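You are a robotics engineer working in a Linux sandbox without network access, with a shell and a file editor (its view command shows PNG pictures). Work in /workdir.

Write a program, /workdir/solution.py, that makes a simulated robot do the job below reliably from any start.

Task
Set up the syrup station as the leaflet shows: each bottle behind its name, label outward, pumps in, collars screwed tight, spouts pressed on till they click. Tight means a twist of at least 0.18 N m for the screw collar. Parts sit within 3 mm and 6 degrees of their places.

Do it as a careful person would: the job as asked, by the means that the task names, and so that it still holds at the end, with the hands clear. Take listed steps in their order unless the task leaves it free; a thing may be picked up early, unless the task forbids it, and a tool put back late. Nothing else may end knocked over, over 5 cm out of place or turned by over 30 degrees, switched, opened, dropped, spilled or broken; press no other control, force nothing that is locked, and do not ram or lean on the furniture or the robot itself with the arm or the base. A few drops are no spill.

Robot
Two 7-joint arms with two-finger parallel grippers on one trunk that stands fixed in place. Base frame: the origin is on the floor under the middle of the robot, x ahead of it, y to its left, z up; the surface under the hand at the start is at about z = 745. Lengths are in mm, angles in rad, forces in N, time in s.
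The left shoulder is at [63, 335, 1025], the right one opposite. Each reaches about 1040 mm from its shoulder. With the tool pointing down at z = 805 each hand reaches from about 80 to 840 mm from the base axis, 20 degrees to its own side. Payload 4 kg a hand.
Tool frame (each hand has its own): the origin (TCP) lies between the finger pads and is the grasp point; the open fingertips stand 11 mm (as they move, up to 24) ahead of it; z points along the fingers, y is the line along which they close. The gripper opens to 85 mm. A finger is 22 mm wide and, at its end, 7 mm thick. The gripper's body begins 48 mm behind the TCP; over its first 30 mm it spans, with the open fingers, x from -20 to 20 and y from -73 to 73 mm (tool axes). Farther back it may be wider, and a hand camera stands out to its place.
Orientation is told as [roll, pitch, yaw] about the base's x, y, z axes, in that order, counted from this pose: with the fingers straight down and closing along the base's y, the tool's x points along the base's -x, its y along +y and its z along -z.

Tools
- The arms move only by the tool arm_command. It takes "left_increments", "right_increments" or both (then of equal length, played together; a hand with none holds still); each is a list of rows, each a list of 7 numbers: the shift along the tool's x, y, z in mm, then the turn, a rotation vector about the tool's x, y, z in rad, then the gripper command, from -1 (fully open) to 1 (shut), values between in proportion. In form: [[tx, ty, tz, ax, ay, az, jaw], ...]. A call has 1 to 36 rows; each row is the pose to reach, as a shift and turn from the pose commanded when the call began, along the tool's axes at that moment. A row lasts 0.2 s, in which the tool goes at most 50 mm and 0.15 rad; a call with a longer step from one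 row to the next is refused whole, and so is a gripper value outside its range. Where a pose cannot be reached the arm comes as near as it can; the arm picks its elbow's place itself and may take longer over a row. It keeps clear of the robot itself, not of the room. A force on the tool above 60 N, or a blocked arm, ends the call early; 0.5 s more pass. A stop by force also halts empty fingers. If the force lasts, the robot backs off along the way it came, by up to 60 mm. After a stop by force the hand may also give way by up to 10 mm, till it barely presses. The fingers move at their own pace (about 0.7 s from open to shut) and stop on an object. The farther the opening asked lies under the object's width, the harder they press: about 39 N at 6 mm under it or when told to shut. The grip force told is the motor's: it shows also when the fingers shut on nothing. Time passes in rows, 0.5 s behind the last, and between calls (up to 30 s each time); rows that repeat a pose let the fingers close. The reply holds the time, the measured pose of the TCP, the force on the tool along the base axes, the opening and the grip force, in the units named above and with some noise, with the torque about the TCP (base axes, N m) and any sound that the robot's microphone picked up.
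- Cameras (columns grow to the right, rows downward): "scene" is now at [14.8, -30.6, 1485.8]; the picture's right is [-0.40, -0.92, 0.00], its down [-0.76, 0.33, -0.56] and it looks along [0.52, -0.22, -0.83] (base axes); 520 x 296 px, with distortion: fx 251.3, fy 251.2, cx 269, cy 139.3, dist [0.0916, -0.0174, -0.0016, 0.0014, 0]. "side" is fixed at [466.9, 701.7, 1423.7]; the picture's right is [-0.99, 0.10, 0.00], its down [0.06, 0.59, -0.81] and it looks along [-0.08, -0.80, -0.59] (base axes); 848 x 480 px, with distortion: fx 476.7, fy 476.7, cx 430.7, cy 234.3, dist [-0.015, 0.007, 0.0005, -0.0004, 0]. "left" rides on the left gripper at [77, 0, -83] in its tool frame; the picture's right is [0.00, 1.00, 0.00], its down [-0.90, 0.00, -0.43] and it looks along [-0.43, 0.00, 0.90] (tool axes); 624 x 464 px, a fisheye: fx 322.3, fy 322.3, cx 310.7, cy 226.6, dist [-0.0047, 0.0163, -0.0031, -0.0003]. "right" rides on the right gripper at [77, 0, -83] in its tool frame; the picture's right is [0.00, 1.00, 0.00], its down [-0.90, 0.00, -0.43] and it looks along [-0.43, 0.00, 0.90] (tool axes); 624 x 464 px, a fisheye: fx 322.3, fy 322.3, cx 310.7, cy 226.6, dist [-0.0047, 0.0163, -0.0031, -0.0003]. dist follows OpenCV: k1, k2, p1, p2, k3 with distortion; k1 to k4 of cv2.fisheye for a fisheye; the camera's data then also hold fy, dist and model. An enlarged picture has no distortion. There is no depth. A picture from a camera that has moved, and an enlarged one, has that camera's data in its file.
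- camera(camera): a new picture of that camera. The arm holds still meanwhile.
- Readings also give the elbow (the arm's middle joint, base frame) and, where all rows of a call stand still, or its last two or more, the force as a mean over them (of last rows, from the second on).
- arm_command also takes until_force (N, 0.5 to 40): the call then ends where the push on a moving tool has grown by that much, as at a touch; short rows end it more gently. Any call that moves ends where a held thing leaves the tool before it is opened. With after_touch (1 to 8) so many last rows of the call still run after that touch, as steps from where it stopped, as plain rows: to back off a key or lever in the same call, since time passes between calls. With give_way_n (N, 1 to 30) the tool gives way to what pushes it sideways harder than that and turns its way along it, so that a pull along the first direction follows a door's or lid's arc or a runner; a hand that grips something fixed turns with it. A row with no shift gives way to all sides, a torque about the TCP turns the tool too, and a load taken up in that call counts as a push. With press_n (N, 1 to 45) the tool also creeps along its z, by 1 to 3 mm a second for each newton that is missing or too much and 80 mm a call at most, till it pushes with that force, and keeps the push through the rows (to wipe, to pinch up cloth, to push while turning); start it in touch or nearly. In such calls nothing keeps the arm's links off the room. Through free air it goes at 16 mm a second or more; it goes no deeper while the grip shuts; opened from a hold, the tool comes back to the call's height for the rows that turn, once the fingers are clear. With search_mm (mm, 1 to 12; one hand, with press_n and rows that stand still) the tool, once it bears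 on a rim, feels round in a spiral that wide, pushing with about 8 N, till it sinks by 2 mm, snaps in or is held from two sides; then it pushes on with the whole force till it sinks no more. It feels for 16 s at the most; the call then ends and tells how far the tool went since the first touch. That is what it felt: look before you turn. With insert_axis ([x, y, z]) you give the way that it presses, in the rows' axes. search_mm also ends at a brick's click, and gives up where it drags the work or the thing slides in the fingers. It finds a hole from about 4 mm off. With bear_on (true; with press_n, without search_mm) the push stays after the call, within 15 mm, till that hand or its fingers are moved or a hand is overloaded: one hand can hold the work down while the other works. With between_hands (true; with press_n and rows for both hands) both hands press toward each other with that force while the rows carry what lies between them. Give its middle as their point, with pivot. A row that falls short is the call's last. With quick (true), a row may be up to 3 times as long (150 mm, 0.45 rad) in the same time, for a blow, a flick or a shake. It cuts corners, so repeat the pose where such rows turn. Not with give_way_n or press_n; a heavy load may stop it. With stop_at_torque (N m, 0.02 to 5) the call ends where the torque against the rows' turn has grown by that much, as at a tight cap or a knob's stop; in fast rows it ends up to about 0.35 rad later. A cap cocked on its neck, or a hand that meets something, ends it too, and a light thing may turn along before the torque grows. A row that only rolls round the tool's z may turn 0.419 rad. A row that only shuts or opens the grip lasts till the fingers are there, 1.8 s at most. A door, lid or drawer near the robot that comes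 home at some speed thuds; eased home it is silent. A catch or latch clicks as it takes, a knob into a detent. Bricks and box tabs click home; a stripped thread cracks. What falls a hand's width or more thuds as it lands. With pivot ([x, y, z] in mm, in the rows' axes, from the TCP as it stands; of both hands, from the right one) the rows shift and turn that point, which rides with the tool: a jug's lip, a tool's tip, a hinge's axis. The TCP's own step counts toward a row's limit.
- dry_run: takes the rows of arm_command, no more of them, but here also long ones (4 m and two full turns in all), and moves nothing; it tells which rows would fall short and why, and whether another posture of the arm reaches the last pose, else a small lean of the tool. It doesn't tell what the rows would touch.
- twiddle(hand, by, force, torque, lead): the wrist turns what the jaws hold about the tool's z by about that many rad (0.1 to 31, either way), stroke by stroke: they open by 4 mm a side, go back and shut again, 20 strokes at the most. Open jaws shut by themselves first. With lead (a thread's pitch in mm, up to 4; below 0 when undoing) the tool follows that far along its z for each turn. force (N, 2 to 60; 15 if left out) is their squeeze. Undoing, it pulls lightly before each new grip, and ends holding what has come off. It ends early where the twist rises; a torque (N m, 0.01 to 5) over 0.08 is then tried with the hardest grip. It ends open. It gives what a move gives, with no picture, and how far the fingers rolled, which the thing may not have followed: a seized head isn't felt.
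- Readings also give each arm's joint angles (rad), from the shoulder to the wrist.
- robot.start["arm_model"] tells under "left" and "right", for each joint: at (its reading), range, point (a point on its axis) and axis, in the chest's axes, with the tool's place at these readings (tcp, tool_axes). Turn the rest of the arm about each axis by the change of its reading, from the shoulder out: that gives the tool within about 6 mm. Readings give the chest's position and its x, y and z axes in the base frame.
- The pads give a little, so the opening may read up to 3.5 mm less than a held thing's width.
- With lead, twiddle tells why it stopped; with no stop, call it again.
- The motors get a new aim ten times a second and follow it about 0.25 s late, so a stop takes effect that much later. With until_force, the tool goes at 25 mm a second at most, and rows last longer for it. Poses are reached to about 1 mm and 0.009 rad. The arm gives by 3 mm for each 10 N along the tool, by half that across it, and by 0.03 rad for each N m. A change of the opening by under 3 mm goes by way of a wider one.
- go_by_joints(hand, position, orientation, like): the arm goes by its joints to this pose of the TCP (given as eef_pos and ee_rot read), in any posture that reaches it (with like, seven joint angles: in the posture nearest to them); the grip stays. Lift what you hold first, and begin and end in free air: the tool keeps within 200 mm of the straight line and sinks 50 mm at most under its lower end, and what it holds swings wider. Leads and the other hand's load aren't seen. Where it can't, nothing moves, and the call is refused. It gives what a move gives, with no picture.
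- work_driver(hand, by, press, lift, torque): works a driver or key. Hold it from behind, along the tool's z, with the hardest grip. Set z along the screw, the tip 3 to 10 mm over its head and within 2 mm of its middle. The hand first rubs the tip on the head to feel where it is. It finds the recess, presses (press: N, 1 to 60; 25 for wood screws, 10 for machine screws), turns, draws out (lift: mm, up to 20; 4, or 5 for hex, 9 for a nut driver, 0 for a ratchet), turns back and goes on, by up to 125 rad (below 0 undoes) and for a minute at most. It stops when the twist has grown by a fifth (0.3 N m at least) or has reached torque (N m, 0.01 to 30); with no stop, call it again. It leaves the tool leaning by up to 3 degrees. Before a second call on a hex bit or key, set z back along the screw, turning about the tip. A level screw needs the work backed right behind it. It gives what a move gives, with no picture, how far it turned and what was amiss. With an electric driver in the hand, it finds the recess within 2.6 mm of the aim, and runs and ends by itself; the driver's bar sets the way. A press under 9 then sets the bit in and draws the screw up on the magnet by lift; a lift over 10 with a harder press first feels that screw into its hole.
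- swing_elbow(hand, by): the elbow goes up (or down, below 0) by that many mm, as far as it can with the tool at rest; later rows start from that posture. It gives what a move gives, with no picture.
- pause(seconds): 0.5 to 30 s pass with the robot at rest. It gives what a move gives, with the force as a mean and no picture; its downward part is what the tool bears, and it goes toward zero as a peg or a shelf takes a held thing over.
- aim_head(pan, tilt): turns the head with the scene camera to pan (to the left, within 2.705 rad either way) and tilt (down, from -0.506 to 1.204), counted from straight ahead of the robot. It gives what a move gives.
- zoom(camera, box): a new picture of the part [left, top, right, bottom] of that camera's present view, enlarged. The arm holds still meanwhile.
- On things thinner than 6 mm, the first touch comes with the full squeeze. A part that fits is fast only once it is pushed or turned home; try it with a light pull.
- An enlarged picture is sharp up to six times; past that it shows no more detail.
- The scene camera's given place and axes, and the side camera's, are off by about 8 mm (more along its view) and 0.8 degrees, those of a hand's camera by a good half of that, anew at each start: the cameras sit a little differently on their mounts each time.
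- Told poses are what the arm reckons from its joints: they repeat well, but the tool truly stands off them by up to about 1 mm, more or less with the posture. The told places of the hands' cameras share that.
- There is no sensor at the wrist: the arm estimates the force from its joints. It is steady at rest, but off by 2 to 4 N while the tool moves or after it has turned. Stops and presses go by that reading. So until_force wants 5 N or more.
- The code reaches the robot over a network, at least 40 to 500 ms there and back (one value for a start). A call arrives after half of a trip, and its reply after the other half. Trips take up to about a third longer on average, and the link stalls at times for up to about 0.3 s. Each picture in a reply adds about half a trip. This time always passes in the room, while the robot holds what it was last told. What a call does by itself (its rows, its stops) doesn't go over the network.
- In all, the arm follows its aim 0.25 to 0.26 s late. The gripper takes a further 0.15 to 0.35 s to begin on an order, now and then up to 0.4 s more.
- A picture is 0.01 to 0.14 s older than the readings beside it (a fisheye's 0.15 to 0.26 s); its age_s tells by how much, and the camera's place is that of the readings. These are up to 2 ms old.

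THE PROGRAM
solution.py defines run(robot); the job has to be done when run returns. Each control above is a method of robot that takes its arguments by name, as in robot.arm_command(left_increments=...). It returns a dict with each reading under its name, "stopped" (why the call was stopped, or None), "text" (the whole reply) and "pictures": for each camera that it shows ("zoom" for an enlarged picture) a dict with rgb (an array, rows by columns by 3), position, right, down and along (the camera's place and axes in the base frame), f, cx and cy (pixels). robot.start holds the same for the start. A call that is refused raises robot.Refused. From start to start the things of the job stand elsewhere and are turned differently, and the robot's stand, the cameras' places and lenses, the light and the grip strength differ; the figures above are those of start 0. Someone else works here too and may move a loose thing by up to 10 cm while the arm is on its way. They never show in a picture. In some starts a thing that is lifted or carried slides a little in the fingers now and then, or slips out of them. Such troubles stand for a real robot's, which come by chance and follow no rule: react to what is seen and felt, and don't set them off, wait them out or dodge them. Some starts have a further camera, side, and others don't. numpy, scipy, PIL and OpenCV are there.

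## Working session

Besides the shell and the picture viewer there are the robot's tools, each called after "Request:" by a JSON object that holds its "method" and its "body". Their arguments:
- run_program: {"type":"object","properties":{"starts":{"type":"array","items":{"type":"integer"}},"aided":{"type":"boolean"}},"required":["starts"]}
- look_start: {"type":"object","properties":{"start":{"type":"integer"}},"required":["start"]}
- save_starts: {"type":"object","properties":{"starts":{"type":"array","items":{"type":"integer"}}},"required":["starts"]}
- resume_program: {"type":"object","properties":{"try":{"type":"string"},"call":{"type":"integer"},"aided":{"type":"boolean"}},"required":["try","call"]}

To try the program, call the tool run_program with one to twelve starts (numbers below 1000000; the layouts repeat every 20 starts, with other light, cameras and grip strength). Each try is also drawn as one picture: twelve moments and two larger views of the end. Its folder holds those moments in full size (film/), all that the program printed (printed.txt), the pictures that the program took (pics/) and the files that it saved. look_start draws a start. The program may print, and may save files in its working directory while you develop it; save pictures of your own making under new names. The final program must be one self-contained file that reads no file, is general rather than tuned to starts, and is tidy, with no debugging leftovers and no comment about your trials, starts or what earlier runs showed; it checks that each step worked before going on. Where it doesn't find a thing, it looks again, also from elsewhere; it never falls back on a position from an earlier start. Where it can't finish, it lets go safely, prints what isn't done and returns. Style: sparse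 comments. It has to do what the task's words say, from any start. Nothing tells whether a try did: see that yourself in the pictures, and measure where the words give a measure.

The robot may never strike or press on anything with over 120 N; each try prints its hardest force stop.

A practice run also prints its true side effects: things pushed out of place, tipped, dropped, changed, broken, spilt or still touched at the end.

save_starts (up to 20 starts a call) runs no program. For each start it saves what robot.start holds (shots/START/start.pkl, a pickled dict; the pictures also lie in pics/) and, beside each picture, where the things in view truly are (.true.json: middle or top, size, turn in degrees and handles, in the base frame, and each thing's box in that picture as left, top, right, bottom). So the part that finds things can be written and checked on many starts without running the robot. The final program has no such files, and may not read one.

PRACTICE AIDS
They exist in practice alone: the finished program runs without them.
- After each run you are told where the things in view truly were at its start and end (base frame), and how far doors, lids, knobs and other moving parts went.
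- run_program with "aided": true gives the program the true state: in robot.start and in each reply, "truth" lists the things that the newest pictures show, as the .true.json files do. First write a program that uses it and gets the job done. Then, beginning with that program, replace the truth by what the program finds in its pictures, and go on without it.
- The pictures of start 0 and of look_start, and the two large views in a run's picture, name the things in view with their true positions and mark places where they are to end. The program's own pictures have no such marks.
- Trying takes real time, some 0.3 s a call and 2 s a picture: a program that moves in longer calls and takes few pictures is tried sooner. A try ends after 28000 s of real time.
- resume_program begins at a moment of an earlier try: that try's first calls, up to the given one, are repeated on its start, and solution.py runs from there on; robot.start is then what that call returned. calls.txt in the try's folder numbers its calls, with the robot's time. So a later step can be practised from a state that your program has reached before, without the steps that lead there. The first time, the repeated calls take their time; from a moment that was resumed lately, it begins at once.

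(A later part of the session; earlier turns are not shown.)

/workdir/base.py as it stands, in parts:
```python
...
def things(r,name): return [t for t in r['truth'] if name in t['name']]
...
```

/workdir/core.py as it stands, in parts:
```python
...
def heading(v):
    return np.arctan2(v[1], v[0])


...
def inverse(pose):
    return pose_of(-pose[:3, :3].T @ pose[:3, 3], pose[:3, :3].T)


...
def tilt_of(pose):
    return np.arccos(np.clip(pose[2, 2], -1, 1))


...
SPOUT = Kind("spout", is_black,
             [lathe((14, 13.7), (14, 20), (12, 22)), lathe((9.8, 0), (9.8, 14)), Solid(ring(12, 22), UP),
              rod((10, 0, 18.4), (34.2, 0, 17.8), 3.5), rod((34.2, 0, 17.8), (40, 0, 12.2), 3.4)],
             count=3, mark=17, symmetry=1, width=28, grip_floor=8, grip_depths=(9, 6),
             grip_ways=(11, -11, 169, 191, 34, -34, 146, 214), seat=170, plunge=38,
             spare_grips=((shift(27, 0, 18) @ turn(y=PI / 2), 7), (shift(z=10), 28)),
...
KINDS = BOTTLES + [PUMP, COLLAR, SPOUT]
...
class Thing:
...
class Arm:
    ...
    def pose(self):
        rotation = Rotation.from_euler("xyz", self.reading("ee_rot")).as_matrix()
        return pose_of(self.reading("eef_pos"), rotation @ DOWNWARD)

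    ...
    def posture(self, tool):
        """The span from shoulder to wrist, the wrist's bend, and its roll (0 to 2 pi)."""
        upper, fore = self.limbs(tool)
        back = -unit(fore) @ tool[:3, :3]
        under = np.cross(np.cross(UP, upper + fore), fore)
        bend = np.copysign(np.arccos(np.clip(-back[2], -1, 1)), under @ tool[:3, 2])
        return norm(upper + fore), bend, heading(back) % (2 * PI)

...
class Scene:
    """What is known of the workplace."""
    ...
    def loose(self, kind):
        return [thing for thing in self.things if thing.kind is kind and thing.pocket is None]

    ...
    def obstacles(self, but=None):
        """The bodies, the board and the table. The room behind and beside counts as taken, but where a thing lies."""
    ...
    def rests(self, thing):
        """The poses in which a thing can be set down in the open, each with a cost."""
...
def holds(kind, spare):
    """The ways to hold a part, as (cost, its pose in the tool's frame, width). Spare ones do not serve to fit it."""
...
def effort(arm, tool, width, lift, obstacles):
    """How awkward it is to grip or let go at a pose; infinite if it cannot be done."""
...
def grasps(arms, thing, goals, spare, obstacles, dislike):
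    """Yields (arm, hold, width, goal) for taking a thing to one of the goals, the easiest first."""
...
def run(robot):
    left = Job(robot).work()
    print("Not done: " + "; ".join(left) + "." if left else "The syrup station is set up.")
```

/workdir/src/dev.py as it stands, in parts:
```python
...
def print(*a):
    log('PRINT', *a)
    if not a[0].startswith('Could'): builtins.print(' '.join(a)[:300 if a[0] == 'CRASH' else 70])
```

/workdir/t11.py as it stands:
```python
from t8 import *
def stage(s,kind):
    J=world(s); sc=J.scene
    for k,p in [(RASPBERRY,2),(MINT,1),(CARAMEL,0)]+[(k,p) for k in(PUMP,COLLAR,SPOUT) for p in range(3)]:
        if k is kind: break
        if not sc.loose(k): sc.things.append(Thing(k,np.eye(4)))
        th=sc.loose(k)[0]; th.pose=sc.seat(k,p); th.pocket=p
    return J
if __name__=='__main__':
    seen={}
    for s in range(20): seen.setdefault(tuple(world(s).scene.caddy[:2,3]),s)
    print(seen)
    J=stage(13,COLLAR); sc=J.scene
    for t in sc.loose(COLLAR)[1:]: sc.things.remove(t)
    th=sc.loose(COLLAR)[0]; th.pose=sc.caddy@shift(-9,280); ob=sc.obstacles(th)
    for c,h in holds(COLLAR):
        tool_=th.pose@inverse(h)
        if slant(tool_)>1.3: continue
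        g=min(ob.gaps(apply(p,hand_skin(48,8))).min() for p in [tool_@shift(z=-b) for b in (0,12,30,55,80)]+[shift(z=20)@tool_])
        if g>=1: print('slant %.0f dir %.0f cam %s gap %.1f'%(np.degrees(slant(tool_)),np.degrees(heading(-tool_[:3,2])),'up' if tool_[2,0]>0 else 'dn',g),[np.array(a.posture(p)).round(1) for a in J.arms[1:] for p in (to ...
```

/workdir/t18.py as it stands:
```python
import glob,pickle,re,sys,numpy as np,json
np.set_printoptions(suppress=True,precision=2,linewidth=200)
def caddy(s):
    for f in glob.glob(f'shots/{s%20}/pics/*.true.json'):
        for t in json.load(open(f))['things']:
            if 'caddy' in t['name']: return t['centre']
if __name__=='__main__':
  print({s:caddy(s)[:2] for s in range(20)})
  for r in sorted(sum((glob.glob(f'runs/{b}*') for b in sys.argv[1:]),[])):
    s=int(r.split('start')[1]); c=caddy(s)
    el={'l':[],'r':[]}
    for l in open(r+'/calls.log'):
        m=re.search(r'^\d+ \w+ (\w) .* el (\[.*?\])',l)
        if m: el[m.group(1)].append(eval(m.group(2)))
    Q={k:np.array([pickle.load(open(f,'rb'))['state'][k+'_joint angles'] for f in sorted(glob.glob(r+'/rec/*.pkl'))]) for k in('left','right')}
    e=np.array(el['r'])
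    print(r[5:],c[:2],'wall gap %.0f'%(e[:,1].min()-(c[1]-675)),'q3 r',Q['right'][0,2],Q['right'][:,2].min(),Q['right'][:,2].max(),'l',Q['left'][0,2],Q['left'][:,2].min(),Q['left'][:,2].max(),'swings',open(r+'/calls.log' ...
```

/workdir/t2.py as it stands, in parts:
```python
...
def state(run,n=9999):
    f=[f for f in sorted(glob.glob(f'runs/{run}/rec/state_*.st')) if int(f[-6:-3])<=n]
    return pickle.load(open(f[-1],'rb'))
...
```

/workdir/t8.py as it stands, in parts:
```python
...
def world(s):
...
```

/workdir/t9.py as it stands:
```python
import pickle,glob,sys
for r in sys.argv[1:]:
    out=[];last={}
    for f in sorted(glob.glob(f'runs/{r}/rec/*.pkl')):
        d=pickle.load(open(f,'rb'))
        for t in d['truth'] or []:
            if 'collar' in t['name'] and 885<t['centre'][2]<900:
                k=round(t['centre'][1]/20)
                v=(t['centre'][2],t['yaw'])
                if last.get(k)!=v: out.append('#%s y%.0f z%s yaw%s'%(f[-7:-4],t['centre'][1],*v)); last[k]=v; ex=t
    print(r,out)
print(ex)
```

Request:
{"method": "run_program", "body": {"starts": [50,51,52,53,54,55,56,57,58], "aided": true}}

```text
start 50: the program ran to its end; ended at 800 s after 414 calls; force stops 0; side effects: none; picture: runs/020_start50/film.png
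truly, at the start (base frame, mm): caramel syrup bottle middle [465.0, 360.0, 822.0], turned -82.0 degrees; syrup pump middle [575.0, -120.0, 845.0], turned -90.0 degrees; mint syrup bottle middle [560.0, 280.0, 822.0], turned -102.0 degrees; syrup pump middle [575.0, -175.0, 845.0], turned -90.0 degrees; raspberry syrup bottle middle [415.0, 265.0, 822.0], turned -85.0 degrees; syrup pump middle [575.0, -230.0, 845.0], turned -90.0 degrees; screw collar middle [480.0, -95.0, 766.0], turned -90.0 degrees; pump spout middle [395.0, -95.0, 768.0], turned -90.0 degrees; screw collar middle [497.0, -176.0, 766.0], turned 104.0 degrees; pump spout middle [396.0, -162.0, 768.0], turned 121.0 degrees; screw collar middle [492.0, -241.0, 766.0], turned -128.0 degrees; pump spout middle [395.0, -231.0, 768.0], turned -90.0 degrees; syrup caddy middle [525.0, 75.0, 775.0], turned -90.0 degrees; teal parts board middle [485.0, 75.0, 814.0], turned -90.0 degrees
truly, at the end (base frame, mm): caramel syrup bottle middle [525.0, 155.0, 830.0], turned -91.0 degrees; syrup pump middle [525.0, 155.0, 857.0], turned -77.0 degrees; mint syrup bottle middle [525.0, 75.0, 830.0], turned -90.0 degrees; syrup pump middle [526.0, 75.0, 857.0], turned -95.0 degrees; raspberry syrup bottle middle [525.0, -5.0, 830.0], turned -90.0 degrees; syrup pump middle [524.0, -5.0, 857.0], turned -86.0 degrees; screw collar middle [525.0, 155.0, 891.0], turned -93.0 degrees; pump spout middle [510.0, 155.0, 938.0], turned -91.0 degrees; screw collar middle [525.0, 75.0, 891.0], turned 101.0 degrees; pump spout middle [510.0, 75.0, 938.0], turned -90.0 degrees; screw collar middle [525.0, -5.0, 891.0], turned -141.0 degrees; pump spout middle [509.0, -5.0, 938.0], turned -89.0 degrees
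The syrup station is set up.

start 51: the program ran to its end; ended at 799 s after 421 calls; force stops 0; side effects: none; picture: runs/020_start51/film.png
truly, at the start (base frame, mm): caramel syrup bottle middle [521.0, 140.0, 822.0], turned -32.0 degrees; syrup pump middle [625.0, -320.0, 845.0], turned -90.0 degrees; mint syrup bottle middle [610.0, 80.0, 822.0], turned -102.0 degrees; syrup pump middle [625.0, -375.0, 845.0], turned -90.0 degrees; raspberry syrup bottle middle [465.0, 65.0, 822.0], turned -85.0 degrees; syrup pump middle [625.0, -430.0, 845.0], turned -90.0 degrees; screw collar middle [530.0, -295.0, 766.0], turned -90.0 degrees; pump spout middle [445.0, -295.0, 768.0], turned -90.0 degrees; screw collar middle [530.0, -363.0, 766.0], turned -90.0 degrees; pump spout middle [445.0, -363.0, 768.0], turned -90.0 degrees; screw collar middle [530.0, -431.0, 766.0], turned -90.0 degrees; pump spout middle [445.0, -431.0, 768.0], turned -90.0 degrees; syrup caddy middle [575.0, -125.0, 775.0], turned -90.0 degrees; teal parts board middle [535.0, -125.0, 814.0], turned -90.0 degrees
truly, at the end (base frame, mm): caramel syrup bottle middle [575.0, -45.0, 830.0], turned -92.0 degrees; syrup pump middle [575.0, -45.0, 857.0], turned -82.0 degrees; mint syrup bottle middle [575.0, -125.0, 830.0], turned -92.0 degrees; syrup pump middle [575.0, -125.0, 857.0], turned -103.0 degrees; raspberry syrup bottle middle [575.0, -205.0, 830.0], turned -92.0 degrees; syrup pump middle [574.0, -205.0, 857.0], turned -95.0 degrees; screw collar middle [575.0, -45.0, 891.0], turned -82.0 degrees; pump spout middle [560.0, -44.0, 938.0], turned -91.0 degrees; screw collar middle [575.0, -125.0, 891.0], turned 0.0 degrees; pump spout middle [560.0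, -125.0, 938.0], turned -90.0 degrees; screw collar middle [575.0, -205.0, 891.0], turned -59.0 degrees; pump spout middle [559.0, -205.0, 938.0], turned -91.0 degrees
The syrup station is set up.

start 52: the program ran to its end; ended at 801 s after 429 calls; force stops 0; side effects: none; picture: runs/020_start52/film.png
truly, at the start (base frame, mm): caramel syrup bottle middle [465.0, 310.0, 822.0], turned -82.0 degrees; syrup pump middle [575.0, -170.0, 845.0], turned -90.0 degrees; mint syrup bottle middle [577.0, 212.0, 822.0], turned 115.0 degrees; syrup pump middle [575.0, -225.0, 845.0], turned -90.0 degrees; raspberry syrup bottle middle [397.0, 212.0, 822.0], turned -59.0 degrees; syrup pump middle [575.0, -280.0, 845.0], turned -90.0 degrees; screw collar middle [480.0, -145.0, 766.0], turned -90.0 degrees; pump spout middle [395.0, -145.0, 768.0], turned -90.0 degrees; screw collar middle [480.0, -213.0, 766.0], turned -90.0 degrees; pump spout middle [395.0, -213.0, 768.0], turned -90.0 degrees; screw collar middle [480.0, -281.0, 766.0], turned -90.0 degrees; pump spout middle [395.0, -281.0, 768.0], turned -90.0 degrees; syrup caddy middle [525.0, 25.0, 775.0], turned -90.0 degrees; teal parts board middle [485.0, 25.0, 814.0], turned -90.0 degrees; syrup station leaflet middle [773.0, 173.0, 878.0], turned -89.0 degrees
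truly, at the end (base frame, mm): caramel syrup bottle middle [526.0, 104.0, 830.0], turned -92.0 degrees; syrup pump middle [526.0, 104.0, 857.0], turned -94.0 degrees; mint syrup bottle middle [525.0, 24.0, 830.0], turned -92.0 degrees; syrup pump middle [526.0, 24.0, 857.0], turned -96.0 degrees; raspberry syrup bottle middle [525.0, -56.0, 830.0], turned -92.0 degrees; syrup pump middle [525.0, -56.0, 857.0], turned -83.0 degrees; screw collar middle [526.0, 104.0, 891.0], turned -90.0 degrees; pump spout middle [511.0, 104.0, 938.0], turned -90.0 degrees; screw collar middle [525.0, 24.0, 891.0], turned -69.0 degrees; pump spout middle [510.0, 25.0, 938.0], turned -91.0 degrees; screw collar middle [525.0, -56.0, 891.0], turned 14.0 degrees; pump spout middle [510.0, -56.0, 938.0], turned -89.0 degrees
The syrup station is set up.

start 53: the program ran to its end; ended at 842 s after 456 calls; force stops 0; side effects: none; picture: runs/020_start53/film.png
truly, at the start (base frame, mm): caramel syrup bottle middle [433.0, 188.0, 822.0], turned 83.0 degrees; syrup pump middle [525.0, -270.0, 845.0], turned -90.0 degrees; mint syrup bottle middle [510.0, 130.0, 822.0], turned -102.0 degrees; syrup pump middle [525.0, -325.0, 845.0], turned -90.0 degrees; raspberry syrup bottle middle [365.0, 115.0, 822.0], turned -85.0 degrees; syrup pump middle [525.0, -380.0, 845.0], turned -90.0 degrees; screw collar middle [422.0, -239.0, 766.0], turned -30.0 degrees; pump spout middle [345.0, -245.0, 768.0], turned -90.0 degrees; screw collar middle [430.0, -313.0, 766.0], turned -90.0 degrees; pump spout middle [345.0, -313.0, 768.0], turned -90.0 degrees; screw collar middle [430.0, -381.0, 766.0], turned -90.0 degrees; pump spout middle [367.0, -378.0, 768.0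], turned 48.0 degrees; syrup caddy middle [475.0, -75.0, 775.0], turned -90.0 degrees; teal parts board middle [435.0, -75.0, 814.0], turned -90.0 degrees; syrup station leaflet middle [777.0, 124.0, 878.0], turned -75.0 degrees
truly, at the end (base frame, mm): caramel syrup bottle middle [475.0, 4.0, 830.0], turned -91.0 degrees; syrup pump middle [475.0, 5.0, 857.0], turned -98.0 degrees; mint syrup bottle middle [475.0, -75.0, 830.0], turned -92.0 degrees; syrup pump middle [475.0, -75.0, 857.0], turned -92.0 degrees; raspberry syrup bottle middle [475.0, -155.0, 830.0], turned -90.0 degrees; syrup pump middle [475.0, -154.0, 857.0], turned -89.0 degrees; screw collar middle [475.0, 4.0, 891.0], turned -24.0 degrees; pump spout middle [460.0, 5.0, 938.0], turned -91.0 degrees; screw collar middle [475.0, -75.0, 891.0], turned -88.0 degrees; pump spout middle [459.0, -75.0, 938.0], turned -90.0 degrees; screw collar middle [475.0, -155.0, 891.0], turned -96.0 degrees; pump spout middle [459.0, -154.0, 938.0], turned -92.0 degrees
The syrup station is set up.

start 54: the program ran to its end; ended at 3762 s after 905 calls; force stops 0; side effects: none; picture: runs/020_start54/film.png
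truly, at the start (base frame, mm): caramel syrup bottle middle [465.0, 210.0, 822.0], turned -82.0 degrees; syrup pump middle [575.0, -270.0, 845.0], turned -90.0 degrees; mint syrup bottle middle [560.0, 130.0, 822.0], turned -102.0 degrees; syrup pump middle [575.0, -325.0, 845.0], turned -90.0 degrees; raspberry syrup bottle middle [415.0, 115.0, 822.0], turned -85.0 degrees; syrup pump middle [575.0, -380.0, 845.0], turned -90.0 degrees; screw collar middle [480.0, -245.0, 766.0], turned -90.0 degrees; pump spout middle [395.0, -245.0, 768.0], turned -90.0 degrees; screw collar middle [480.0, -313.0, 766.0], turned -90.0 degrees; pump spout middle [395.0, -313.0, 768.0], turned -90.0 degrees; screw collar middle [480.0, -381.0, 766.0], turned -90.0 degrees; pump spout middle [395.0, -381.0, 768.0], turned -90.0 degrees; syrup caddy middle [525.0, -75.0, 775.0], turned -90.0 degrees; teal parts board middle [485.0, -75.0, 814.0], turned -90.0 degrees; syrup station leaflet middle [822.0, 61.0, 878.0], turned -80.0 degrees
truly, at the end (base frame, mm): caramel syrup bottle middle [526.0, 6.0, 830.0], turned -90.0 degrees; syrup pump middle [806.0, -392.0, 755.0], turned -103.0 degrees; mint syrup bottle middle [526.0, -74.0, 830.0], turned -90.0 degrees; syrup pump middle [526.0, 5.0, 857.0], turned -91.0 degrees; raspberry syrup bottle middle [525.0, -155.0, 830.0], turned -90.0 degrees; syrup pump middle [526.0, -75.0, 857.0], turned -85.0 degrees; screw collar middle [480.0, -245.0, 766.0], turned -90.0 degrees; pump spout middle [395.0, -245.0, 768.0], turned -90.0 degrees; screw collar middle [480.0, -313.0, 766.0], turned -90.0 degrees; pump spout middle [395.0, -313.0, 768.0], turned -90.0 degrees; screw collar middle [480.0, -381.0, 766.0], turned -90.0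 degrees; pump spout middle [395.0, -381.0, 768.0], turned -90.0 degrees
Not done: fit the pump of the raspberry bottle; fit the collar of the

start 55: the program ran to its end; ended at 1235 s after 454 calls; force stops 0; side effects: none; picture: runs/020_start55/film.png
truly, at the start (base frame, mm): caramel syrup bottle middle [365.0, 360.0, 822.0], turned -82.0 degrees; syrup pump middle [475.0, -120.0, 845.0], turned -90.0 degrees; mint syrup bottle middle [460.0, 280.0, 822.0], turned -102.0 degrees; syrup pump middle [475.0, -175.0, 845.0], turned -90.0 degrees; raspberry syrup bottle middle [315.0, 265.0, 822.0], turned -85.0 degrees; syrup pump middle [475.0, -230.0, 845.0], turned -90.0 degrees; screw collar middle [380.0, -95.0, 766.0], turned -90.0 degrees; pump spout middle [295.0, -95.0, 768.0], turned -90.0 degrees; screw collar middle [380.0, -163.0, 766.0], turned -90.0 degrees; pump spout middle [295.0, -163.0, 768.0], turned -90.0 degrees; screw collar middle [368.0, -249.0, 766.0], turned -64.0 degrees; pump spout middle [295.0, -231.0, 768.0], turned -90.0 degrees; syrup caddy middle [425.0, 75.0, 775.0], turned -90.0 degrees; teal parts board middle [385.0, 75.0, 814.0], turned -90.0 degrees; syrup station leaflet middle [691.0, 257.0, 878.0], turned -92.0 degrees
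truly, at the end (base frame, mm): caramel syrup bottle middle [426.0, 155.0, 830.0], turned -92.0 degrees; syrup pump middle [426.0, 154.0, 857.0], turned -88.0 degrees; mint syrup bottle middle [425.0, 75.0, 830.0], turned -92.0 degrees; syrup pump middle [426.0, 75.0, 857.0], turned -108.0 degrees; raspberry syrup bottle middle [425.0, -5.0, 830.0], turned -92.0 degrees; syrup pump middle [426.0, -5.0, 857.0], turned -89.0 degrees; screw collar middle [426.0, 155.0, 891.0], turned -113.0 degrees; pump spout middle [349.0, 90.0, 768.0], turned -85.0 degrees; screw collar middle [425.0, 75.0, 891.0], turned -118.0 degrees; pump spout middle [384.0, -187.0, 768.0], turned -170.0 degrees; screw collar middle [425.0, -5.0, 891.0], turned -76.0 degrees; pump spout middle [410.0, 154.0, 938.0], turned -89.0 degrees
Not done: fit the spout of the mint bottle; fit the spout of the raspb

start 56: the program ran to its end; ended at 452 s after 224 calls; force stops 0; side effects: none; picture: runs/020_start56/film.png
truly, at the start (base frame, mm): caramel syrup bottle middle [567.0, 376.0, 822.0], turned 41.0 degrees; syrup pump middle [675.0, -120.0, 845.0], turned -90.0 degrees; mint syrup bottle middle [660.0, 280.0, 822.0], turned -102.0 degrees; syrup pump middle [675.0, -175.0, 845.0], turned -90.0 degrees; raspberry syrup bottle middle [515.0, 265.0, 822.0], turned -85.0 degrees; syrup pump middle [675.0, -230.0, 845.0], turned -90.0 degrees; screw collar middle [580.0, -95.0, 766.0], turned -90.0 degrees; pump spout middle [518.0, -86.0, 768.0], turned -52.0 degrees; screw collar middle [580.0, -163.0, 766.0], turned -90.0 degrees; pump spout middle [495.0, -163.0, 768.0], turned -90.0 degrees; screw collar middle [565.0, -240.0, 766.0], turned 158.0 degrees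; pump spout middle [495.0, -231.0, 768.0], turned -90.0 degrees; syrup caddy middle [625.0, 75.0, 775.0], turned -90.0 degrees; teal parts board middle [585.0, 75.0, 814.0], turned -90.0 degrees
truly, at the end (base frame, mm): caramel syrup bottle middle [626.0, 155.0, 830.0], turned -90.0 degrees; syrup pump middle [718.0, -87.0, 766.0], turned 124.0 degrees; mint syrup bottle middle [625.0, 75.0, 830.0], turned -90.0 degrees; syrup pump middle [626.0, 155.0, 857.0], turned -87.0 degrees; raspberry syrup bottle middle [624.0, -5.0, 830.0], turned -90.0 degrees; syrup pump middle [626.0, 76.0, 857.0], turned -15.0 degrees; screw collar middle [580.0, -95.0, 766.0], turned -90.0 degrees; pump spout middle [518.0, -86.0, 768.0], turned -52.0 degrees; screw collar middle [580.0, -163.0, 766.0], turned -90.0 degrees; pump spout middle [495.0, -163.0, 768.0], turned -90.0 degrees; screw collar middle [565.0, -240.0, 766.0], turned 158.0 degrees; pump spout middle [495.0, -231.0, 768.0], turned -90.0 degrees
Not done: fit the pump of the raspberry bottle; fit the collar of the

start 57: the program ran to its end; ended at 829 s after 398 calls; force stops 0; side effects: none; picture: runs/020_start57/film.png
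truly, at the start (base frame, mm): caramel syrup bottle middle [450.0, 313.0, 822.0], turned 147.0 degrees; syrup pump middle [575.0, -170.0, 845.0], turned -90.0 degrees; mint syrup bottle middle [559.0, 243.0, 822.0], turned 86.0 degrees; syrup pump middle [575.0, -225.0, 845.0], turned -90.0 degrees; raspberry syrup bottle middle [415.0, 215.0, 822.0], turned -85.0 degrees; syrup pump middle [575.0, -280.0, 845.0], turned -90.0 degrees; screw collar middle [480.0, -145.0, 766.0], turned -90.0 degrees; pump spout middle [395.0, -145.0, 768.0], turned -90.0 degrees; screw collar middle [480.0, -213.0, 766.0], turned -90.0 degrees; pump spout middle [395.0, -213.0, 768.0], turned -90.0 degrees; screw collar middle [483.0, -296.0, 766.0], turned -141.0 degrees; pump spout middle [417.0, -297.0, 768.0], turned -23.0 degrees; syrup caddy middle [525.0, 25.0, 775.0], turned -90.0 degrees; teal parts board middle [485.0, 25.0, 814.0], turned -90.0 degrees
truly, at the end (base frame, mm): caramel syrup bottle middle [526.0, 104.0, 830.0], turned -91.0 degrees; syrup pump middle [526.0, 104.0, 857.0], turned -95.0 degrees; mint syrup bottle middle [526.0, 25.0, 830.0], turned -91.0 degrees; syrup pump middle [525.0, 25.0, 857.0], turned -90.0 degrees; raspberry syrup bottle middle [525.0, -55.0, 830.0], turned -92.0 degrees; syrup pump middle [526.0, -55.0, 857.0], turned -97.0 degrees; screw collar middle [526.0, 104.0, 891.0], turned -104.0 degrees; pump spout middle [511.0, 104.0, 938.0], turned -90.0 degrees; screw collar middle [526.0, 25.0, 891.0], turned -116.0 degrees; pump spout middle [510.0, 25.0, 938.0], turned -90.0 degrees; screw collar middle [525.0, -55.0, 891.0], turned -138.0 degrees; pump spout middle [511.0, -56.0, 938.0], turned -89.0 degrees
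The syrup station is set up.

start 58: the program ran to its end; ended at 771 s after 402 calls; force stops 0; side effects: none; picture: runs/020_start58/film.png
truly, at the start (base frame, mm): caramel syrup bottle middle [515.0, 310.0, 822.0], turned -82.0 degrees; syrup pump middle [625.0, -170.0, 845.0], turned -90.0 degrees; mint syrup bottle middle [593.0, 224.0, 822.0], turned -154.0 degrees; syrup pump middle [625.0, -225.0, 845.0], turned -90.0 degrees; raspberry syrup bottle middle [450.0, 198.0, 822.0], turned 111.0 degrees; syrup pump middle [625.0, -280.0, 845.0], turned -90.0 degrees; screw collar middle [530.0, -145.0, 766.0], turned -90.0 degrees; pump spout middle [445.0, -145.0, 768.0], turned -90.0 degrees; screw collar middle [530.0, -213.0, 766.0], turned -90.0 degrees; pump spout middle [457.0, -206.0, 768.0], turned 52.0 degrees; screw collar middle [530.0, -281.0, 766.0], turned -90.0 degrees; pump spout middle [445.0, -281.0, 768.0], turned -90.0 degrees; syrup caddy middle [575.0, 25.0, 775.0], turned -90.0 degrees; teal parts board middle [535.0, 25.0, 814.0], turned -90.0 degrees
truly, at the end (base frame, mm): caramel syrup bottle middle [575.0, 105.0, 830.0], turned -92.0 degrees; syrup pump middle [576.0, 105.0, 857.0], turned -132.0 degrees; mint syrup bottle middle [575.0, 25.0, 830.0], turned -92.0 degrees; syrup pump middle [575.0, 25.0, 857.0], turned -89.0 degrees; raspberry syrup bottle middle [575.0, -55.0, 830.0], turned -92.0 degrees; syrup pump middle [575.0, -55.0, 857.0], turned -93.0 degrees; screw collar middle [575.0, 105.0, 891.0], turned -106.0 degrees; pump spout middle [560.0, 105.0, 938.0], turned -90.0 degrees; screw collar middle [575.0, 25.0, 891.0], turned -102.0 degrees; pump spout middle [560.0, 25.0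, 938.0], turned -90.0 degrees; screw collar middle [575.0, -55.0, 891.0], turned -145.0 degrees; pump spout middle [559.0, -55.0, 938.0], turned -89.0 degrees
The syrup station is set up.
```

```bash
cd /workdir; ./sm 020 7; python t18.py 020 | tail -9; grep -l leant runs/020*/calls.log; python t9.py $(ls runs | grep ^020) | cut -c1-200
```

```text
== 020_start50 grip 26.4 END t 799.5 calls 414 cpu 41.167086742 MB 266
PRINT The syrup station is set up.
== 020_start51 grip 28.5 END t 799.0 calls 421 cpu 42.614414834 MB 265
#140-141 t246 carry : the right arm was stopped: stopped in row 8 (right hand): the held thing left the tool; the commanded pose i
PRINT The syrup station is set up.
141 ['stopped in row 8 (right hand): the held thing left the tool; the commanded pose is now the measured one'
  slide #79 rasp 0.63 [-3.5 -0.7 89.3] d [-3.1 -0.2 -0.1] [ 0.1 -2.4 -0. ] err [-0.6  0.3  0.3] yaw -0.5 tilt 0
  slide #158 pump 0.68 [-1.9 -0.  31.5] d [-2.6 -0.4  3.5] [-0.4  3.3  0. ] err [ 0.2 -0.2 -3.1] yaw 0.0 tilt 0
  slide #173 pump 0.69 [-2.1 -0.2 31.8] d [-2.4 -0.4  3.4] [0.3 3.1 0. ] err [-0.  -0.5 -3.1] yaw 0.0 tilt 0
== 020_start52 grip 24.6 END t 800.9 calls 429 cpu 44.490375062 MB 263
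#190-199 t334 take : the fingers did not close on the collar
PRINT The syrup station is set up.
  slide #419 spou 0.80 [-0.4  0.2 31.8] d [-0.7  0.6 -0.2] [4.6 1.1 0.4] err [-0.9 -1.8 -0.2] yaw -2.2 tilt 5
== 020_start53 grip 31.6 END t 841.9 calls 456 cpu 47.911749783 MB 268
#136-145 t256 inspect : the raspberry bottle does not face the front
PRINT The syrup station is set up.
408 ['heard: pop']
  slide #127 cara 0.60 [-3.5  0.9 90.7] d [-3.6  0.4  0.2] [-0.  -2.2 -0. ] err [-1.4 -0.7  0.5] yaw -0.5 tilt 0
  slide #193 pump 0.72 [-2.6  0.9 31.8] d [-2.4  1.3  3.6] [0.5 2.6 0. ] err [-0.7  1.4 -3.1] yaw 0.0 tilt 0
== 020_start54 grip 41.6 END t 3762.1 calls 905 cpu 2813.262743023 MB 365
PRINT Not done: fit the pump of the raspberry bottle; fit the collar of the caramel bottle; fit the collar of the mint bottle; fit
145 ['heard: thud']
== 020_start55 grip 28.6 END t 1235.2 calls 454 cpu 412.918225129 MB 333
#404-409 t1055 carry : the left arm was stopped: stopped in row 10 (left hand): the held thing left the tool; the commanded pose i
PRINT Not done: fit the spout of the mint bottle; fit the spout of the raspberry bottle; check the spouts.
359 ['heard: thud']
409 ['heard: thud', 'stopped in row 10 (left hand): the held thing left the tool; the commanded pose is now th
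  slide #103 mint 0.62 [-4.3 -0.2 89.8] d [-3.4 -0.2  1.2] [ 0.3 -2.2  0. ] err [-0.4  2.6  0.1] yaw -0.6 tilt 0
  slide #191 pump 0.73 [-1.3  0.  31.4] d [-1.4  0.   3.1] [0.1 2.5 0. ] err [-0.5  0.7 -2.6] yaw 0.0 tilt 0
== 020_start56 grip 26.7 END t 451.6 calls 224 cpu 163.718198118 MB 359
#173-175 t328 carry : the pump could not be carried to its place
PRINT Not done: fit the pump of the raspberry bottle; fit the collar of the caramel bottle; fit the collar of the mint bottle; fit
144 ['heard: thud']
145 ['heard: thud']
  slide #126 cara 0.58 [-4.8  0.2 89.5] d [-3.5  0.7  0. ] [-0.  -2.4 -0. ] err [0.3 1.1 0.9] yaw 0.0 tilt 0
== 020_start57 grip 32.5 END t 828.7 calls 398 cpu 41.165308934 MB 268
PRINT The syrup station is set up.
  slide #127 cara 0.77 [ 0.2  0.2 89.9] d [3.4 1.  0.1] [-0.5  2.3 -0. ] err [-0.5  0.1 -1.3] yaw 0.5 tilt 3
  slide #163 pump 0.67 [-1.8 -0.2 30.3] d [-1.7  0.2  3.1] [0.1 2.9 0. ] err [ 0.2  0.9 -2.5] yaw 0.0 tilt 0
  slide #216 coll 0.85 [-2.2  0.2 23.9] d [-1.3 -0.2 -0.9] [-0.  -5.3 -0. ] err [ 0.3  1.3 -0.6] yaw -0.0 tilt 5
== 020_start58 grip 32.6 END t 770.4 calls 402 cpu 43.420885733 MB 264
#191-202 t363 take : the fingers did not close on the collar
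PRINT The syrup station is set up.
020_start50 [525.0, 75.0] wall gap 276 q3 r -1.115 -1.115 0.391 l -0.668 -0.668 1.258 swings 0
020_start51 [575.0, -125.0] wall gap 325 q3 r 0.991 -1.056 0.991 l -0.44 -0.44 0.293 swings 0
020_start52 [525.0, 25.0] wall gap 289 q3 r -1.312 -1.312 0.216 l -0.422 -1.005 1.213 swings 0
020_start53 [475.0, -75.0] wall gap 259 q3 r 0.864 -1.316 0.864 l -0.115 -0.892 0.756 swings 0
020_start54 [525.0, -75.0] wall gap 360 q3 r 1.323 -0.363 1.323 l -0.351 -0.398 0.309 swings 0
020_start55 [425.0, 75.0] wall gap 264 q3 r -0.838 -1.089 0.066 l -0.414 -0.414 0.716 swings 0
020_start56 [625.0, 75.0] wall gap 207 q3 r -0.782 -0.782 0.246 l -0.82 -0.82 0.351 swings 0
020_start57 [525.0, 25.0] wall gap 294 q3 r -1.15 -1.15 0.164 l -0.497 -0.52 1.194 swings 0
020_start58 [575.0, 25.0] wall gap 304 q3 r -1.393 -1.393 0.393 l -1.073 -1.073 1.044 swings 0
020_start50 ['#219 y154 z897.0 yaw-63.0', '#239 y74 z897.0 yaw120.0', '#255 y-5 z897.0 yaw-123.0', '#290 y-5 z891.0 yaw-143.0', '#294 y74 z897.0 yaw119.0', '#328 y75 z891.0 yaw99.0', '#332 y154 z897.0
020_start51 ['#225 y-45 z897.0 yaw-62.0', '#245 y-125 z897.0 yaw20.0', '#277 y-205 z897.0 yaw-38.0', '#307 y-205 z891.0 yaw-59.0', '#312 y-125 z897.0 yaw21.0', '#338 y-45 z897.0 yaw-63.0', '#338 y-125
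020_start52 ['#224 y105 z897.0 yaw-72.0', '#246 y26 z897.0 yaw-52.0', '#266 y-55 z897.0 yaw32.0', '#305 y-55 z891.0 yaw14.0', '#339 y25 z891.0 yaw-69.0', '#374 y105 z891.0 yaw-90.0']
020_start53 ['#261 y4 z897.0 yaw-2.0', '#281 y-76 z897.0 yaw-64.0', '#298 y-155 z897.0 yaw-75.0', '#323 y-155 z891.0 yaw-98.0', '#328 y-76 z897.0 yaw-62.0', '#328 y-155 z891.0 yaw-96.0', '#355 y-75 z8
020_start54 []
020_start55 ['#221 y155 z897.0 yaw-95.0', '#243 y75 z897.0 yaw-101.0', '#268 y-5 z897.0 yaw-58.0', '#292 y-5 z891.0 yaw-76.0', '#318 y75 z891.0 yaw-118.0', '#349 y155 z891.0 yaw-113.0']
020_start56 []
020_start57 ['#221 y105 z897.0 yaw-84.0', '#241 y25 z897.0 yaw-94.0', '#259 y-56 z897.0 yaw-117.0', '#285 y-55 z891.0 yaw-138.0', '#316 y25 z891.0 yaw-116.0', '#343 y105 z891.0 yaw-104.0']
020_start58 ['#229 y105 z897.0 yaw-86.0', '#250 y25 z897.0 yaw-82.0', '#268 y-55 z897.0 yaw-127.0', '#292 y-55 z891.0 yaw-145.0', '#318 y25 z891.0 yaw-102.0', '#344 y105 z891.0 yaw-106.0']
{'name': 'screw collar', 'centre': [575.0, 105.0, 891.0], 'size': [36.0, 36.0, 18.0], 'yaw': -106.0, 'tilt': 0, 'foot_top_z': [882.0, 900.0]}
```

```bash
cd /workdir; f() { sed -n '/INJECT/,$p' runs/020_start$1/log.txt | grep -v -E "near#.* 0\.[0-4]. moved|PRINT|fallen#[0-9]+ \w+ 0\.[0-4]|install|insert" | cut -c1-165 | awk '!s[$0]++' | head -$2; echo; }; f 54 14; f 55 52; f 56 26
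```

```text
INJECT drop pump [-72.54 190.76 274.5 ]
#142-145 t271 put_down ()  cpu 0.0
     found#153 coll [ 478.8 -379.7  756.9]/0 err [-1.2  1.3 -0.1] yaw 0.0 tilt 0
     fallen#153 pump 0.51 [568.2 -72.7 810.1]/80 err [ -8.9 214.9 -41.2] yaw 0.0 tilt 0
     fallen#153 pump 0.58 [567.1 -58.9 804.6]/84 err [ -9.5 228.3 -44.2] yaw 0.0 tilt 0
     fallen#153 pump 0.58 [ 555.6 -141.5  756.5]/128 err [-14.2 212.8 -64.8] yaw 0.0 tilt 0
     fallen#153 pump 0.90 [ 842.5 -398.5  758.3]/85 err [-1.  -1.7  0.1] yaw 0.0 tilt 85
#153-153 t289 survey (pump [ 846.49 -399.    758.58]) -> False cpu 0.1
#153-161 t336 survey (pump [567.23 -54.97 805.  ]) -> False cpu 9.6
     fallen#168 pump 0.59 [498.7 -65.3 810.8]/58 err [-79.8 227.5 -54.1] yaw 0.0 tilt 0
#168-175 t405 survey (pump [499.11 -61.95 812.88]) -> False cpu 10.7
     fallen#185 pump 0.59 [750.4 -65.2 755.1]/87 err [169.5 297.3 -91.9] yaw 0.0 tilt 0
     fallen#185 pump 0.53 [ 495.  -106.7  787.5]/125 err [-75.9 187.4 -35.8] yaw 0.0 tilt 0
#185-196 t503 survey (pump [751.04 -69.13 755.31]) -> False cpu 9.7

INJECT drop spout [ 30.54 -14.41 166.7 ]
#360-362 t856 put_down ()  cpu 0.0
     fallen#371 spou 0.75 [335.2  89.8 779.9]/176 err [ 0.   1.  -0.1] yaw -179.8 tilt 180
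     fallen#381 spou 0.59 [333.3  89.9 780. ]/178 err [-0.9  0.9  1.2] yaw -179.6 tilt 180
#371-381 t927 survey (spou [334.    89.64 762.92]) -> False cpu 16.7
     fallen#388 spou 0.63 [334.4  89.3 778.4]/180 err [ 0.  -0.5 -0.7] yaw 176.1 tilt 180
     fallen#388 spou 0.55 [ 314.2 -160.6  789.6]/163 err [ 2.2  1.5 15. ] yaw -2.5 tilt 0
     fallen#397 spou 0.70 [333.4  89.9 780.4]/178 err [-0.7  0.9  1.7] yaw -179.9 tilt 180
     found#397 spou [333.4  89.9 780.4]/178 err [-0.7  0.9  1.7] yaw -179.9 tilt 180
#388-397 t1013 survey (spou [334.28  89.21 761.39]) -> spou[333.  90. 780.] cpu 15.5
#362-397 t1013 hunt ((spou))  cpu 115.1
#397-397 t1013 plan (spou[333.  90. 780.] ((0 [424.8 155.7 927. ]/0)))  cpu 0.1
#397-397 t1013 plan (spou[333.  90. 780.] ((0 [424.7  75.7 927. ]/0)))  cpu 0.1
#397-397 t1013 plan (spou[333.  90. 780.] ((0 [424.5  -4.3 927. ]/0)))  cpu 0.1
#397-397 t1013 plan (spou[ 311. -162.  757.] ((0 [424.8 155.7 927. ]/0))) -> (l [ 0.   0.  31.5]/180 28 [  0. -80. 170.]/0) cpu 0.1
     near#402 spou 0.84 moved [-1.5 -0.5  0. ] err [-0.5  0.2  0. ] yaw 0.2 tilt 0
#397-404 t1046 take (spou[ 309. -163.  757.] l [ 0.   0.  31.5]/180 28)  cpu 0.6
     held#406 spou 0.78 [-1.6 -0.1 31.2] d [-1.3 -0.3  0.6] [ 0.5 -0.5 -0.4] err [-1.4 -0.3  0.1] yaw 0.6 tilt 0
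     held#408 spou 0.78 [-1.3  0.  31.2] d [0.2 0.1 0. ] [-0.  -0.1 -0.1] err [-1.3  0.4  0.2] yaw 0.7 tilt 0
#404-409 t1055 carry ([424.8 155.7 965. ]/0) SETBACK the left arm was stopped: stopped in row 10 (left hand): the held thing left the tool; the commanded pose is now
#409-411 t1059 put_down ()  cpu 0.0
     fallen#420 spou 0.85 [ 380.9 -171.4  778.9]/177 err [-0.2  0.7  0.5] yaw 179.4 tilt 180
     fallen#430 spou 0.63 [ 381.4 -170.8  780.2]/177 err [-0.   1.1  2.1] yaw 179.9 tilt 180
     found#430 spou [ 381.4 -170.8  780.2]/177 err [-0.   1.1  2.1] yaw 179.9 tilt 180
#420-430 t1132 survey (spou [ 381.7  -172.02  761.9 ]) -> spou[ 381. -171.  780.] cpu 16.4
#411-430 t1132 hunt ((spou))  cpu 44.7
#430-430 t1132 plan (spou[333.  90. 780.] ((0 [424.8 155.7 927. ]/0)))  cpu 0.1
#430-430 t1132 plan (spou[333.  90. 780.] ((0 [424.7  75.7 927. ]/0)))  cpu 0.1
#430-430 t1132 plan (spou[333.  90. 780.] ((0 [424.5  -4.3 927. ]/0)))  cpu 0.1
#430-430 t1132 plan (spou[ 381. -171.  780.] ((0 [424.8 155.7 927. ]/0)))  cpu 0.1
#430-430 t1132 plan (spou[ 381. -171.  780.] ((0 [424.7  75.7 927. ]/0)))  cpu 0.1
#430-430 t1132 plan (spou[ 381. -171.  780.] ((0 [424.5  -4.3 927. ]/0)))  cpu 0.1
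#430-430 t1132 plan (spou[ 310. -231.  757.] ((0 [424.8 155.7 927. ]/0))) -> (r [ 0.   0.  31.5]/180 28 [  0. -80. 170.]/0) cpu 0.2
     near#437 spou 0.86 moved [ 0.4 -0.9  0. ] err [ 0.  -0.5 -0.2] yaw -0.6 tilt 0
#430-439 t1174 take (spou[ 310. -232.  757.] r [ 0.   0.  31.5]/180 28)  cpu 0.7
     held#441 spou 0.78 [-0.9  0.2 32. ] d [-1.2  0.3  0.1] [ 1.1 -0.7  0.3] err [-0.3 -0.2  0. ] yaw -0.9 tilt 1
     held#443 spou 0.82 [-0.3  0.  31.6] d [ 0.7 -0.2 -0.4] [ 0.2 -0.   0. ] err [ 0.3 -0.2 -0.5] yaw -1.0 tilt 1
     held#445 spou 0.76 [-0.6  0.1 32.1] d [-0.4  0.1  0.6] [-0.2 -0.1  0. ] err [-0.5 -0.9 -1. ] yaw -1.1 tilt 1
     held#447 spou 0.79 [-0.6  0.5 31.7] d [ 0.   0.4 -0.4] [-0.  -0.1 -0.1] err [ 0.5 -0.7 -0.1] yaw -1.5 tilt 1
#439-447 t1189 carry ([425.7 155.  964.8]/0)  cpu 1.7
     near#448 pump 0.72 moved [ 0.3 -0.7  0. ] err [-0.3 -0.4 -0.2] yaw 0.0 tilt 0
     near#453 spou 0.88 moved [-0.   0.3  0. ] err [ 1.  -0.1 -0.2] yaw -1.1 tilt 0
#453-453 t1200 hunt ((spou))  cpu 0.0
#453-453 t1200 plan (spou[334.  90. 780.] ((0 [425.2  75.  926.8]/0)))  cpu 0.1
#453-453 t1200 plan (spou[334.  90. 780.] ((0 [424.7  -5.  926.8]/0)))  cpu 0.1
#453-453 t1200 plan (spou[ 381. -171.  780.] ((0 [425.2  75.  926.8]/0)))  cpu 0.1
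#453-453 t1200 plan (spou[ 381. -171.  780.] ((0 [424.7  -5.  926.8]/0)))  cpu 0.1
#453-453 t1200 plan (spou[334.  90. 780.] ((0.00 [301.4 352.1 756.8]/0) (0.00 [302.3 348.8 756.8]/0) (0.00 [304.8 346.4 756.8]/0) (0.00 [308.1 345.6 756.8]/0) (0.00 
#453-453 t1200 relay (spou[334.  90. 780.] [425.2  75.  926.8]/0) -> False cpu 7.3
#453-453 t1200 relay (spou[334.  90. 780.] [424.7  -5.  926.8]/0) -> False cpu 6.4
#453-453 t1200 plan (spou[ 381. -171.  780.] ((0.00 [301.4 352.1 756.8]/0) (0.00 [302.3 348.8 756.8]/0) (0.00 [304.8 346.4 756.8]/0) (0.00 [308.1 345.6 756.8]/0) (0.
#453-453 t1200 relay (spou[ 381. -171.  780.] [425.2  75.  926.8]/0) -> False cpu 6.3

INJECT drop pump [-36.57  62.38 272.3 ]
#145-147 t246 put_down ()  cpu 0.0
     fallen#154 pump 0.91 [682.  -77.  770.9]/84 err [ 0.2 -0.9  1.3] yaw 0.0 tilt 84
     fallen#166 pump 0.72 [681.7 -76.  774.8]/85 err [-0.1 -0.   5.6] yaw -0.0 tilt 84
     found#166 pump [681.7 -76.  774.8]/85 err [-0.1 -0.   5.6] yaw -0.0 tilt 84
#154-166 t302 survey (pump [678.18 -75.81 771.31]) -> pump[682. -76. 775.] cpu 9.8
#147-166 t302 hunt ((pump))  cpu 22.6
#166-166 t302 plan (pump[682. -76. 775.] ((0 [625.3 154.5 894.9]/0)))  cpu 0.5
#166-166 t302 plan (pump[682. -76. 775.] ((0 [624.4  74.5 894.9]/0)))  cpu 0.5
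#166-166 t302 plan (pump[682. -76. 775.] ((0 [623.5  -5.5 894.9]/0)))  cpu 0.5
#166-166 t302 plan (pump[ 675. -176.  883.] ((0 [625.3 154.5 894.9]/0))) -> (r [-5.2  0.  30.3]/160 15 [ -0. -80. 138.]/0) cpu 0.6
     near#171 pump 0.82 moved [ 0.4 -0.7  0. ] err [ 0.1 -2.  -0.1] yaw 0.0 tilt 0
#166-173 t326 take (pump[ 675. -177.  883.] r [-5.2  0.  30.3]/160 15)  cpu 0.3
     held#175 pump 0.75 [-5.   0.4 30.6] d [0.5 0.2 0.5] [1.4 1.7 0. ] err [-0.4 -0.9 -0. ] yaw 0.0 tilt 1
#173-175 t328 carry ([ 625.3  154.5 1028.9]/0) SETBACK the pump could not be carried to its place
     held#177 pump 0.76 [-4.9  0.5 30.3] d [ 0.1  0.1 -0.3] [-0.1  0.  -0. ] err [-0.1 -1.  -0.3] yaw 0.0 tilt 0
#175-177 t334 carry ([ 672.6 -122.  1016.9]/0)  cpu 0.4
#175-180 t344 put_down ()  cpu 1.1
     found#183 pump [ 673.2 -120.8  882.9]/0 err [-0.8  0.2 -0.1] yaw 0.0 tilt 0
#180-183 t349 hunt ((pump))  cpu 0.4
#183-183 t349 plan (pump[682. -76. 775.] ((0 [625.3 154.5 894.9]/0)))  cpu 0.5
#183-183 t349 plan (pump[682. -76. 775.] ((0 [624.4  74.5 894.9]/0)))  cpu 0.5
#183-183 t349 plan (pump[682. -76. 775.] ((0 [623.5  -5.5 894.9]/0)))  cpu 0.5
#183-183 t349 plan (pump[ 673. -121.  883.] ((0 [625.3 154.5 894.9]/0))) -> (r [-5.2 -0.  30.3]/160 15 [ -0. -80. 138.]/0) cpu 0.5
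     near#187 pump 0.83 moved [ 0.9 -1.2  0. ] err [ 0.2 -1.  -0.1] yaw 0.0 tilt 0
#183-189 t362 take (pump[ 674. -122.  883.] r [-5.2 -0.  30.3]/160 15)  cpu 0.2
```

```bash
cd /workdir; cat t17.py; ls runs/020_start55/rec/*.st | tail -2;  ls runs/020_start56/rec/*.st | tail -1
```

```text
from t11 import *
kind={'c':COLLAR,'s':SPOUT,'p':PUMP}[sys.argv[1]]
rng=np.random.default_rng(1)
def settle(pose):
    return shift(z=757-apply(pose,kind.skin)[:,2].min())@pose
def sl(p): return 180-np.degrees(tilt_of(p))
for s in map(int,sys.argv[2:]):
  for lean in {PUMP:[(0,85)]*3,COLLAR:[(180,0),(0,90)],SPOUT:[(180,0),(72,0)]}[kind]:
    J=stage(s,kind); sc=J.scene; sc.pegs=[np.array([115,y,0]) for y in(170,238,306)]
    if not sc.loose(kind): sc.things.append(Thing(kind,np.eye(4)))
    for p,t in enumerate(sc.loose(kind)[1:]): t.pose=sc.seat(kind,p); t.pocket=p
    th=sc.loose(kind)[0]
    while True:
        x,y,yaw=rng.uniform(-120 if kind is PUMP else 50,150),rng.uniform(-100,250),rng.uniform(-3,3)
        th.pose=settle(sc.caddy@shift(x,y)@turn(z=yaw)@turn(*np.radians(lean)))
        if Obstacles(sc.bodies(th)).gaps(apply(th.pose,kind.skin)).min()>2: break
    out=[]
    def take(t,a,h,w): J.h=h; out.append('relay %s w%.0f %.0f'%(a.side[0],w,sl(t.pose@inverse(h))))
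    def put(rest):
        out.append('>%.0f tilt%.0f'%(sl(rest@inverse(J.h)),np.degrees(tilt_of(rest)))); th.pose=rest
        if kind is SPOUT:
            t=tilt_of(rest); z=heading(rest[:3,2])
            th.pose=settle(shift(*rest[:3,3])@(turn(z=heading(rest[:3,0])) if t<.5 else turn(z=z+PI/2)@turn(x=1.26) if rest[2,1]>0 else turn(z=z-PI/2)@turn(x=-1.26)))
    J.take=take; J.put_down=put; t0=time.time()
    for i in range(4):
        pl=J.plan(th,[(0,sc.seat(kind,2))])
        if pl: out.append('OK %s %.0f>%.0f'%(pl[0].side[0],sl(th.pose@inverse(pl[1])),sl(pl[3]@inverse(pl[1])))); break
        if not J.relay(th,sc.seat(kind,2)): out.append('STUCK'); break
    print(s,lean,round(x),round(y),round(np.degrees(yaw)),' '.join(out),'%.0fs'%(time.time()-t0),flush=True)
runs/020_start55/rec/state_349.st
runs/020_start55/rec/state_453.st
runs/020_start56/rec/state_223.st
```

```bash
cd /workdir; cat t11.py | head -12; cat > t20.py <<'E'
from t8 import *
import core
def restore(run,n=9999):
    d=state(run,n); J=world(int(run.split('start')[1])%20); J.scene=sc=Scene(*d['scene']); sc.rack_holes=d['holes']; sc.pegs=[np.array([115,y,0]) for y in(170,238,306)]
    for k,p,pk,l,t in d['things']: sc.things.append(Thing(KINDS[k],p,pk,l,t))
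    return J
if __name__=='__main__':
  J=restore('020_start55'); sc=J.scene
  for th in sc.loose(SPOUT):
    ob=sc.obstacles(th); print(th.pose[:3,3], np.degrees(heading(th.pose[:3,0])), {tuple(p[:2,3].round(-2)) for c,p in sc.rests(th)})
    ok=Counter()
    for (c,h,w),a in itertools.product(holds(SPOUT,True),J.arms):
        t=th.pose@inverse(h); s=180-np.degrees(tilt_of(t))
        if s<75 and effort(a,t,w,20,ob)<9: ok[a.side[0],w,int(round(s,-1))]+=1
    print(sorted(ok.items()))
    for a,h,w,g in itertools.islice(grasps(J.arms,th,sc.rests(th),True,ob,J.dislike),8):
        print(a.side,w,180-np.degrees(tilt_of(th.pose@inverse(h))),180-np.degrees(tilt_of(g@inverse(h))),np.degrees(tilt_of(g)),g[:3,3],a.posture(th.pose@inverse(h)),a.posture(g@inverse(h)))
E
python t20.py
```

```text
from t8 import *
def stage(s,kind):
    J=world(s); sc=J.scene
    for k,p in [(RASPBERRY,2),(MINT,1),(CARAMEL,0)]+[(k,p) for k in(PUMP,COLLAR,SPOUT) for p in range(3)]:
        if k is kind: break
        if not sc.loose(k): sc.things.append(Thing(k,np.eye(4)))
        th=sc.loose(k)[0]; th.pose=sc.seat(k,p); th.pocket=p
    return J
if __name__=='__main__':
    seen={}
    for s in range(20): seen.setdefault(tuple(world(s).scene.caddy[:2,3]),s)
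    print(seen)
[333.95  89.64 780.19] 4.810184552430265 {(np.float64(500.0), np.float64(300.0)), (np.float64(300.0), np.float64(400.0)), (np.float64(500.0), np.float64(400.0)), (np.float64(400.0), np.float64(400.0)), (np.float64(400.0), np.float64(300.0)), (np.float64(300.0), np.float64(300.0))}
[(('l', 28, 0), 14), (('l', 28, 10), 14), (('l', 28, 20), 12), (('l', 28, 30), 10), (('l', 28, 40), 9), (('l', 28, 50), 4), (('r', 28, 0), 15), (('r', 28, 10), 19), (('r', 28, 20), 20), (('r', 28, 30), 10), (('r', 28, 40), 8), (('r', 28, 50), 7)]
[ 380.86 -171.3   780.02] -80.29429218651624 {(np.float64(500.0), np.float64(300.0)), (np.float64(300.0), np.float64(400.0)), (np.float64(500.0), np.float64(400.0)), (np.float64(400.0), np.float64(400.0)), (np.float64(400.0), np.float64(300.0)), (np.float64(300.0), np.float64(300.0))}
[(('l', 7, 0), 2), (('l', 28, 0), 22), (('l', 28, 10), 15), (('l', 28, 20), 11), (('l', 28, 30), 4), (('l', 28, 40), 2), (('r', 7, 0), 2), (('r', 28, 0), 22), (('r', 28, 10), 21), (('r', 28, 20), 13), (('r', 28, 30), 11), (('r', 28, 40), 9), (('r', 28, 50), 3)]
```

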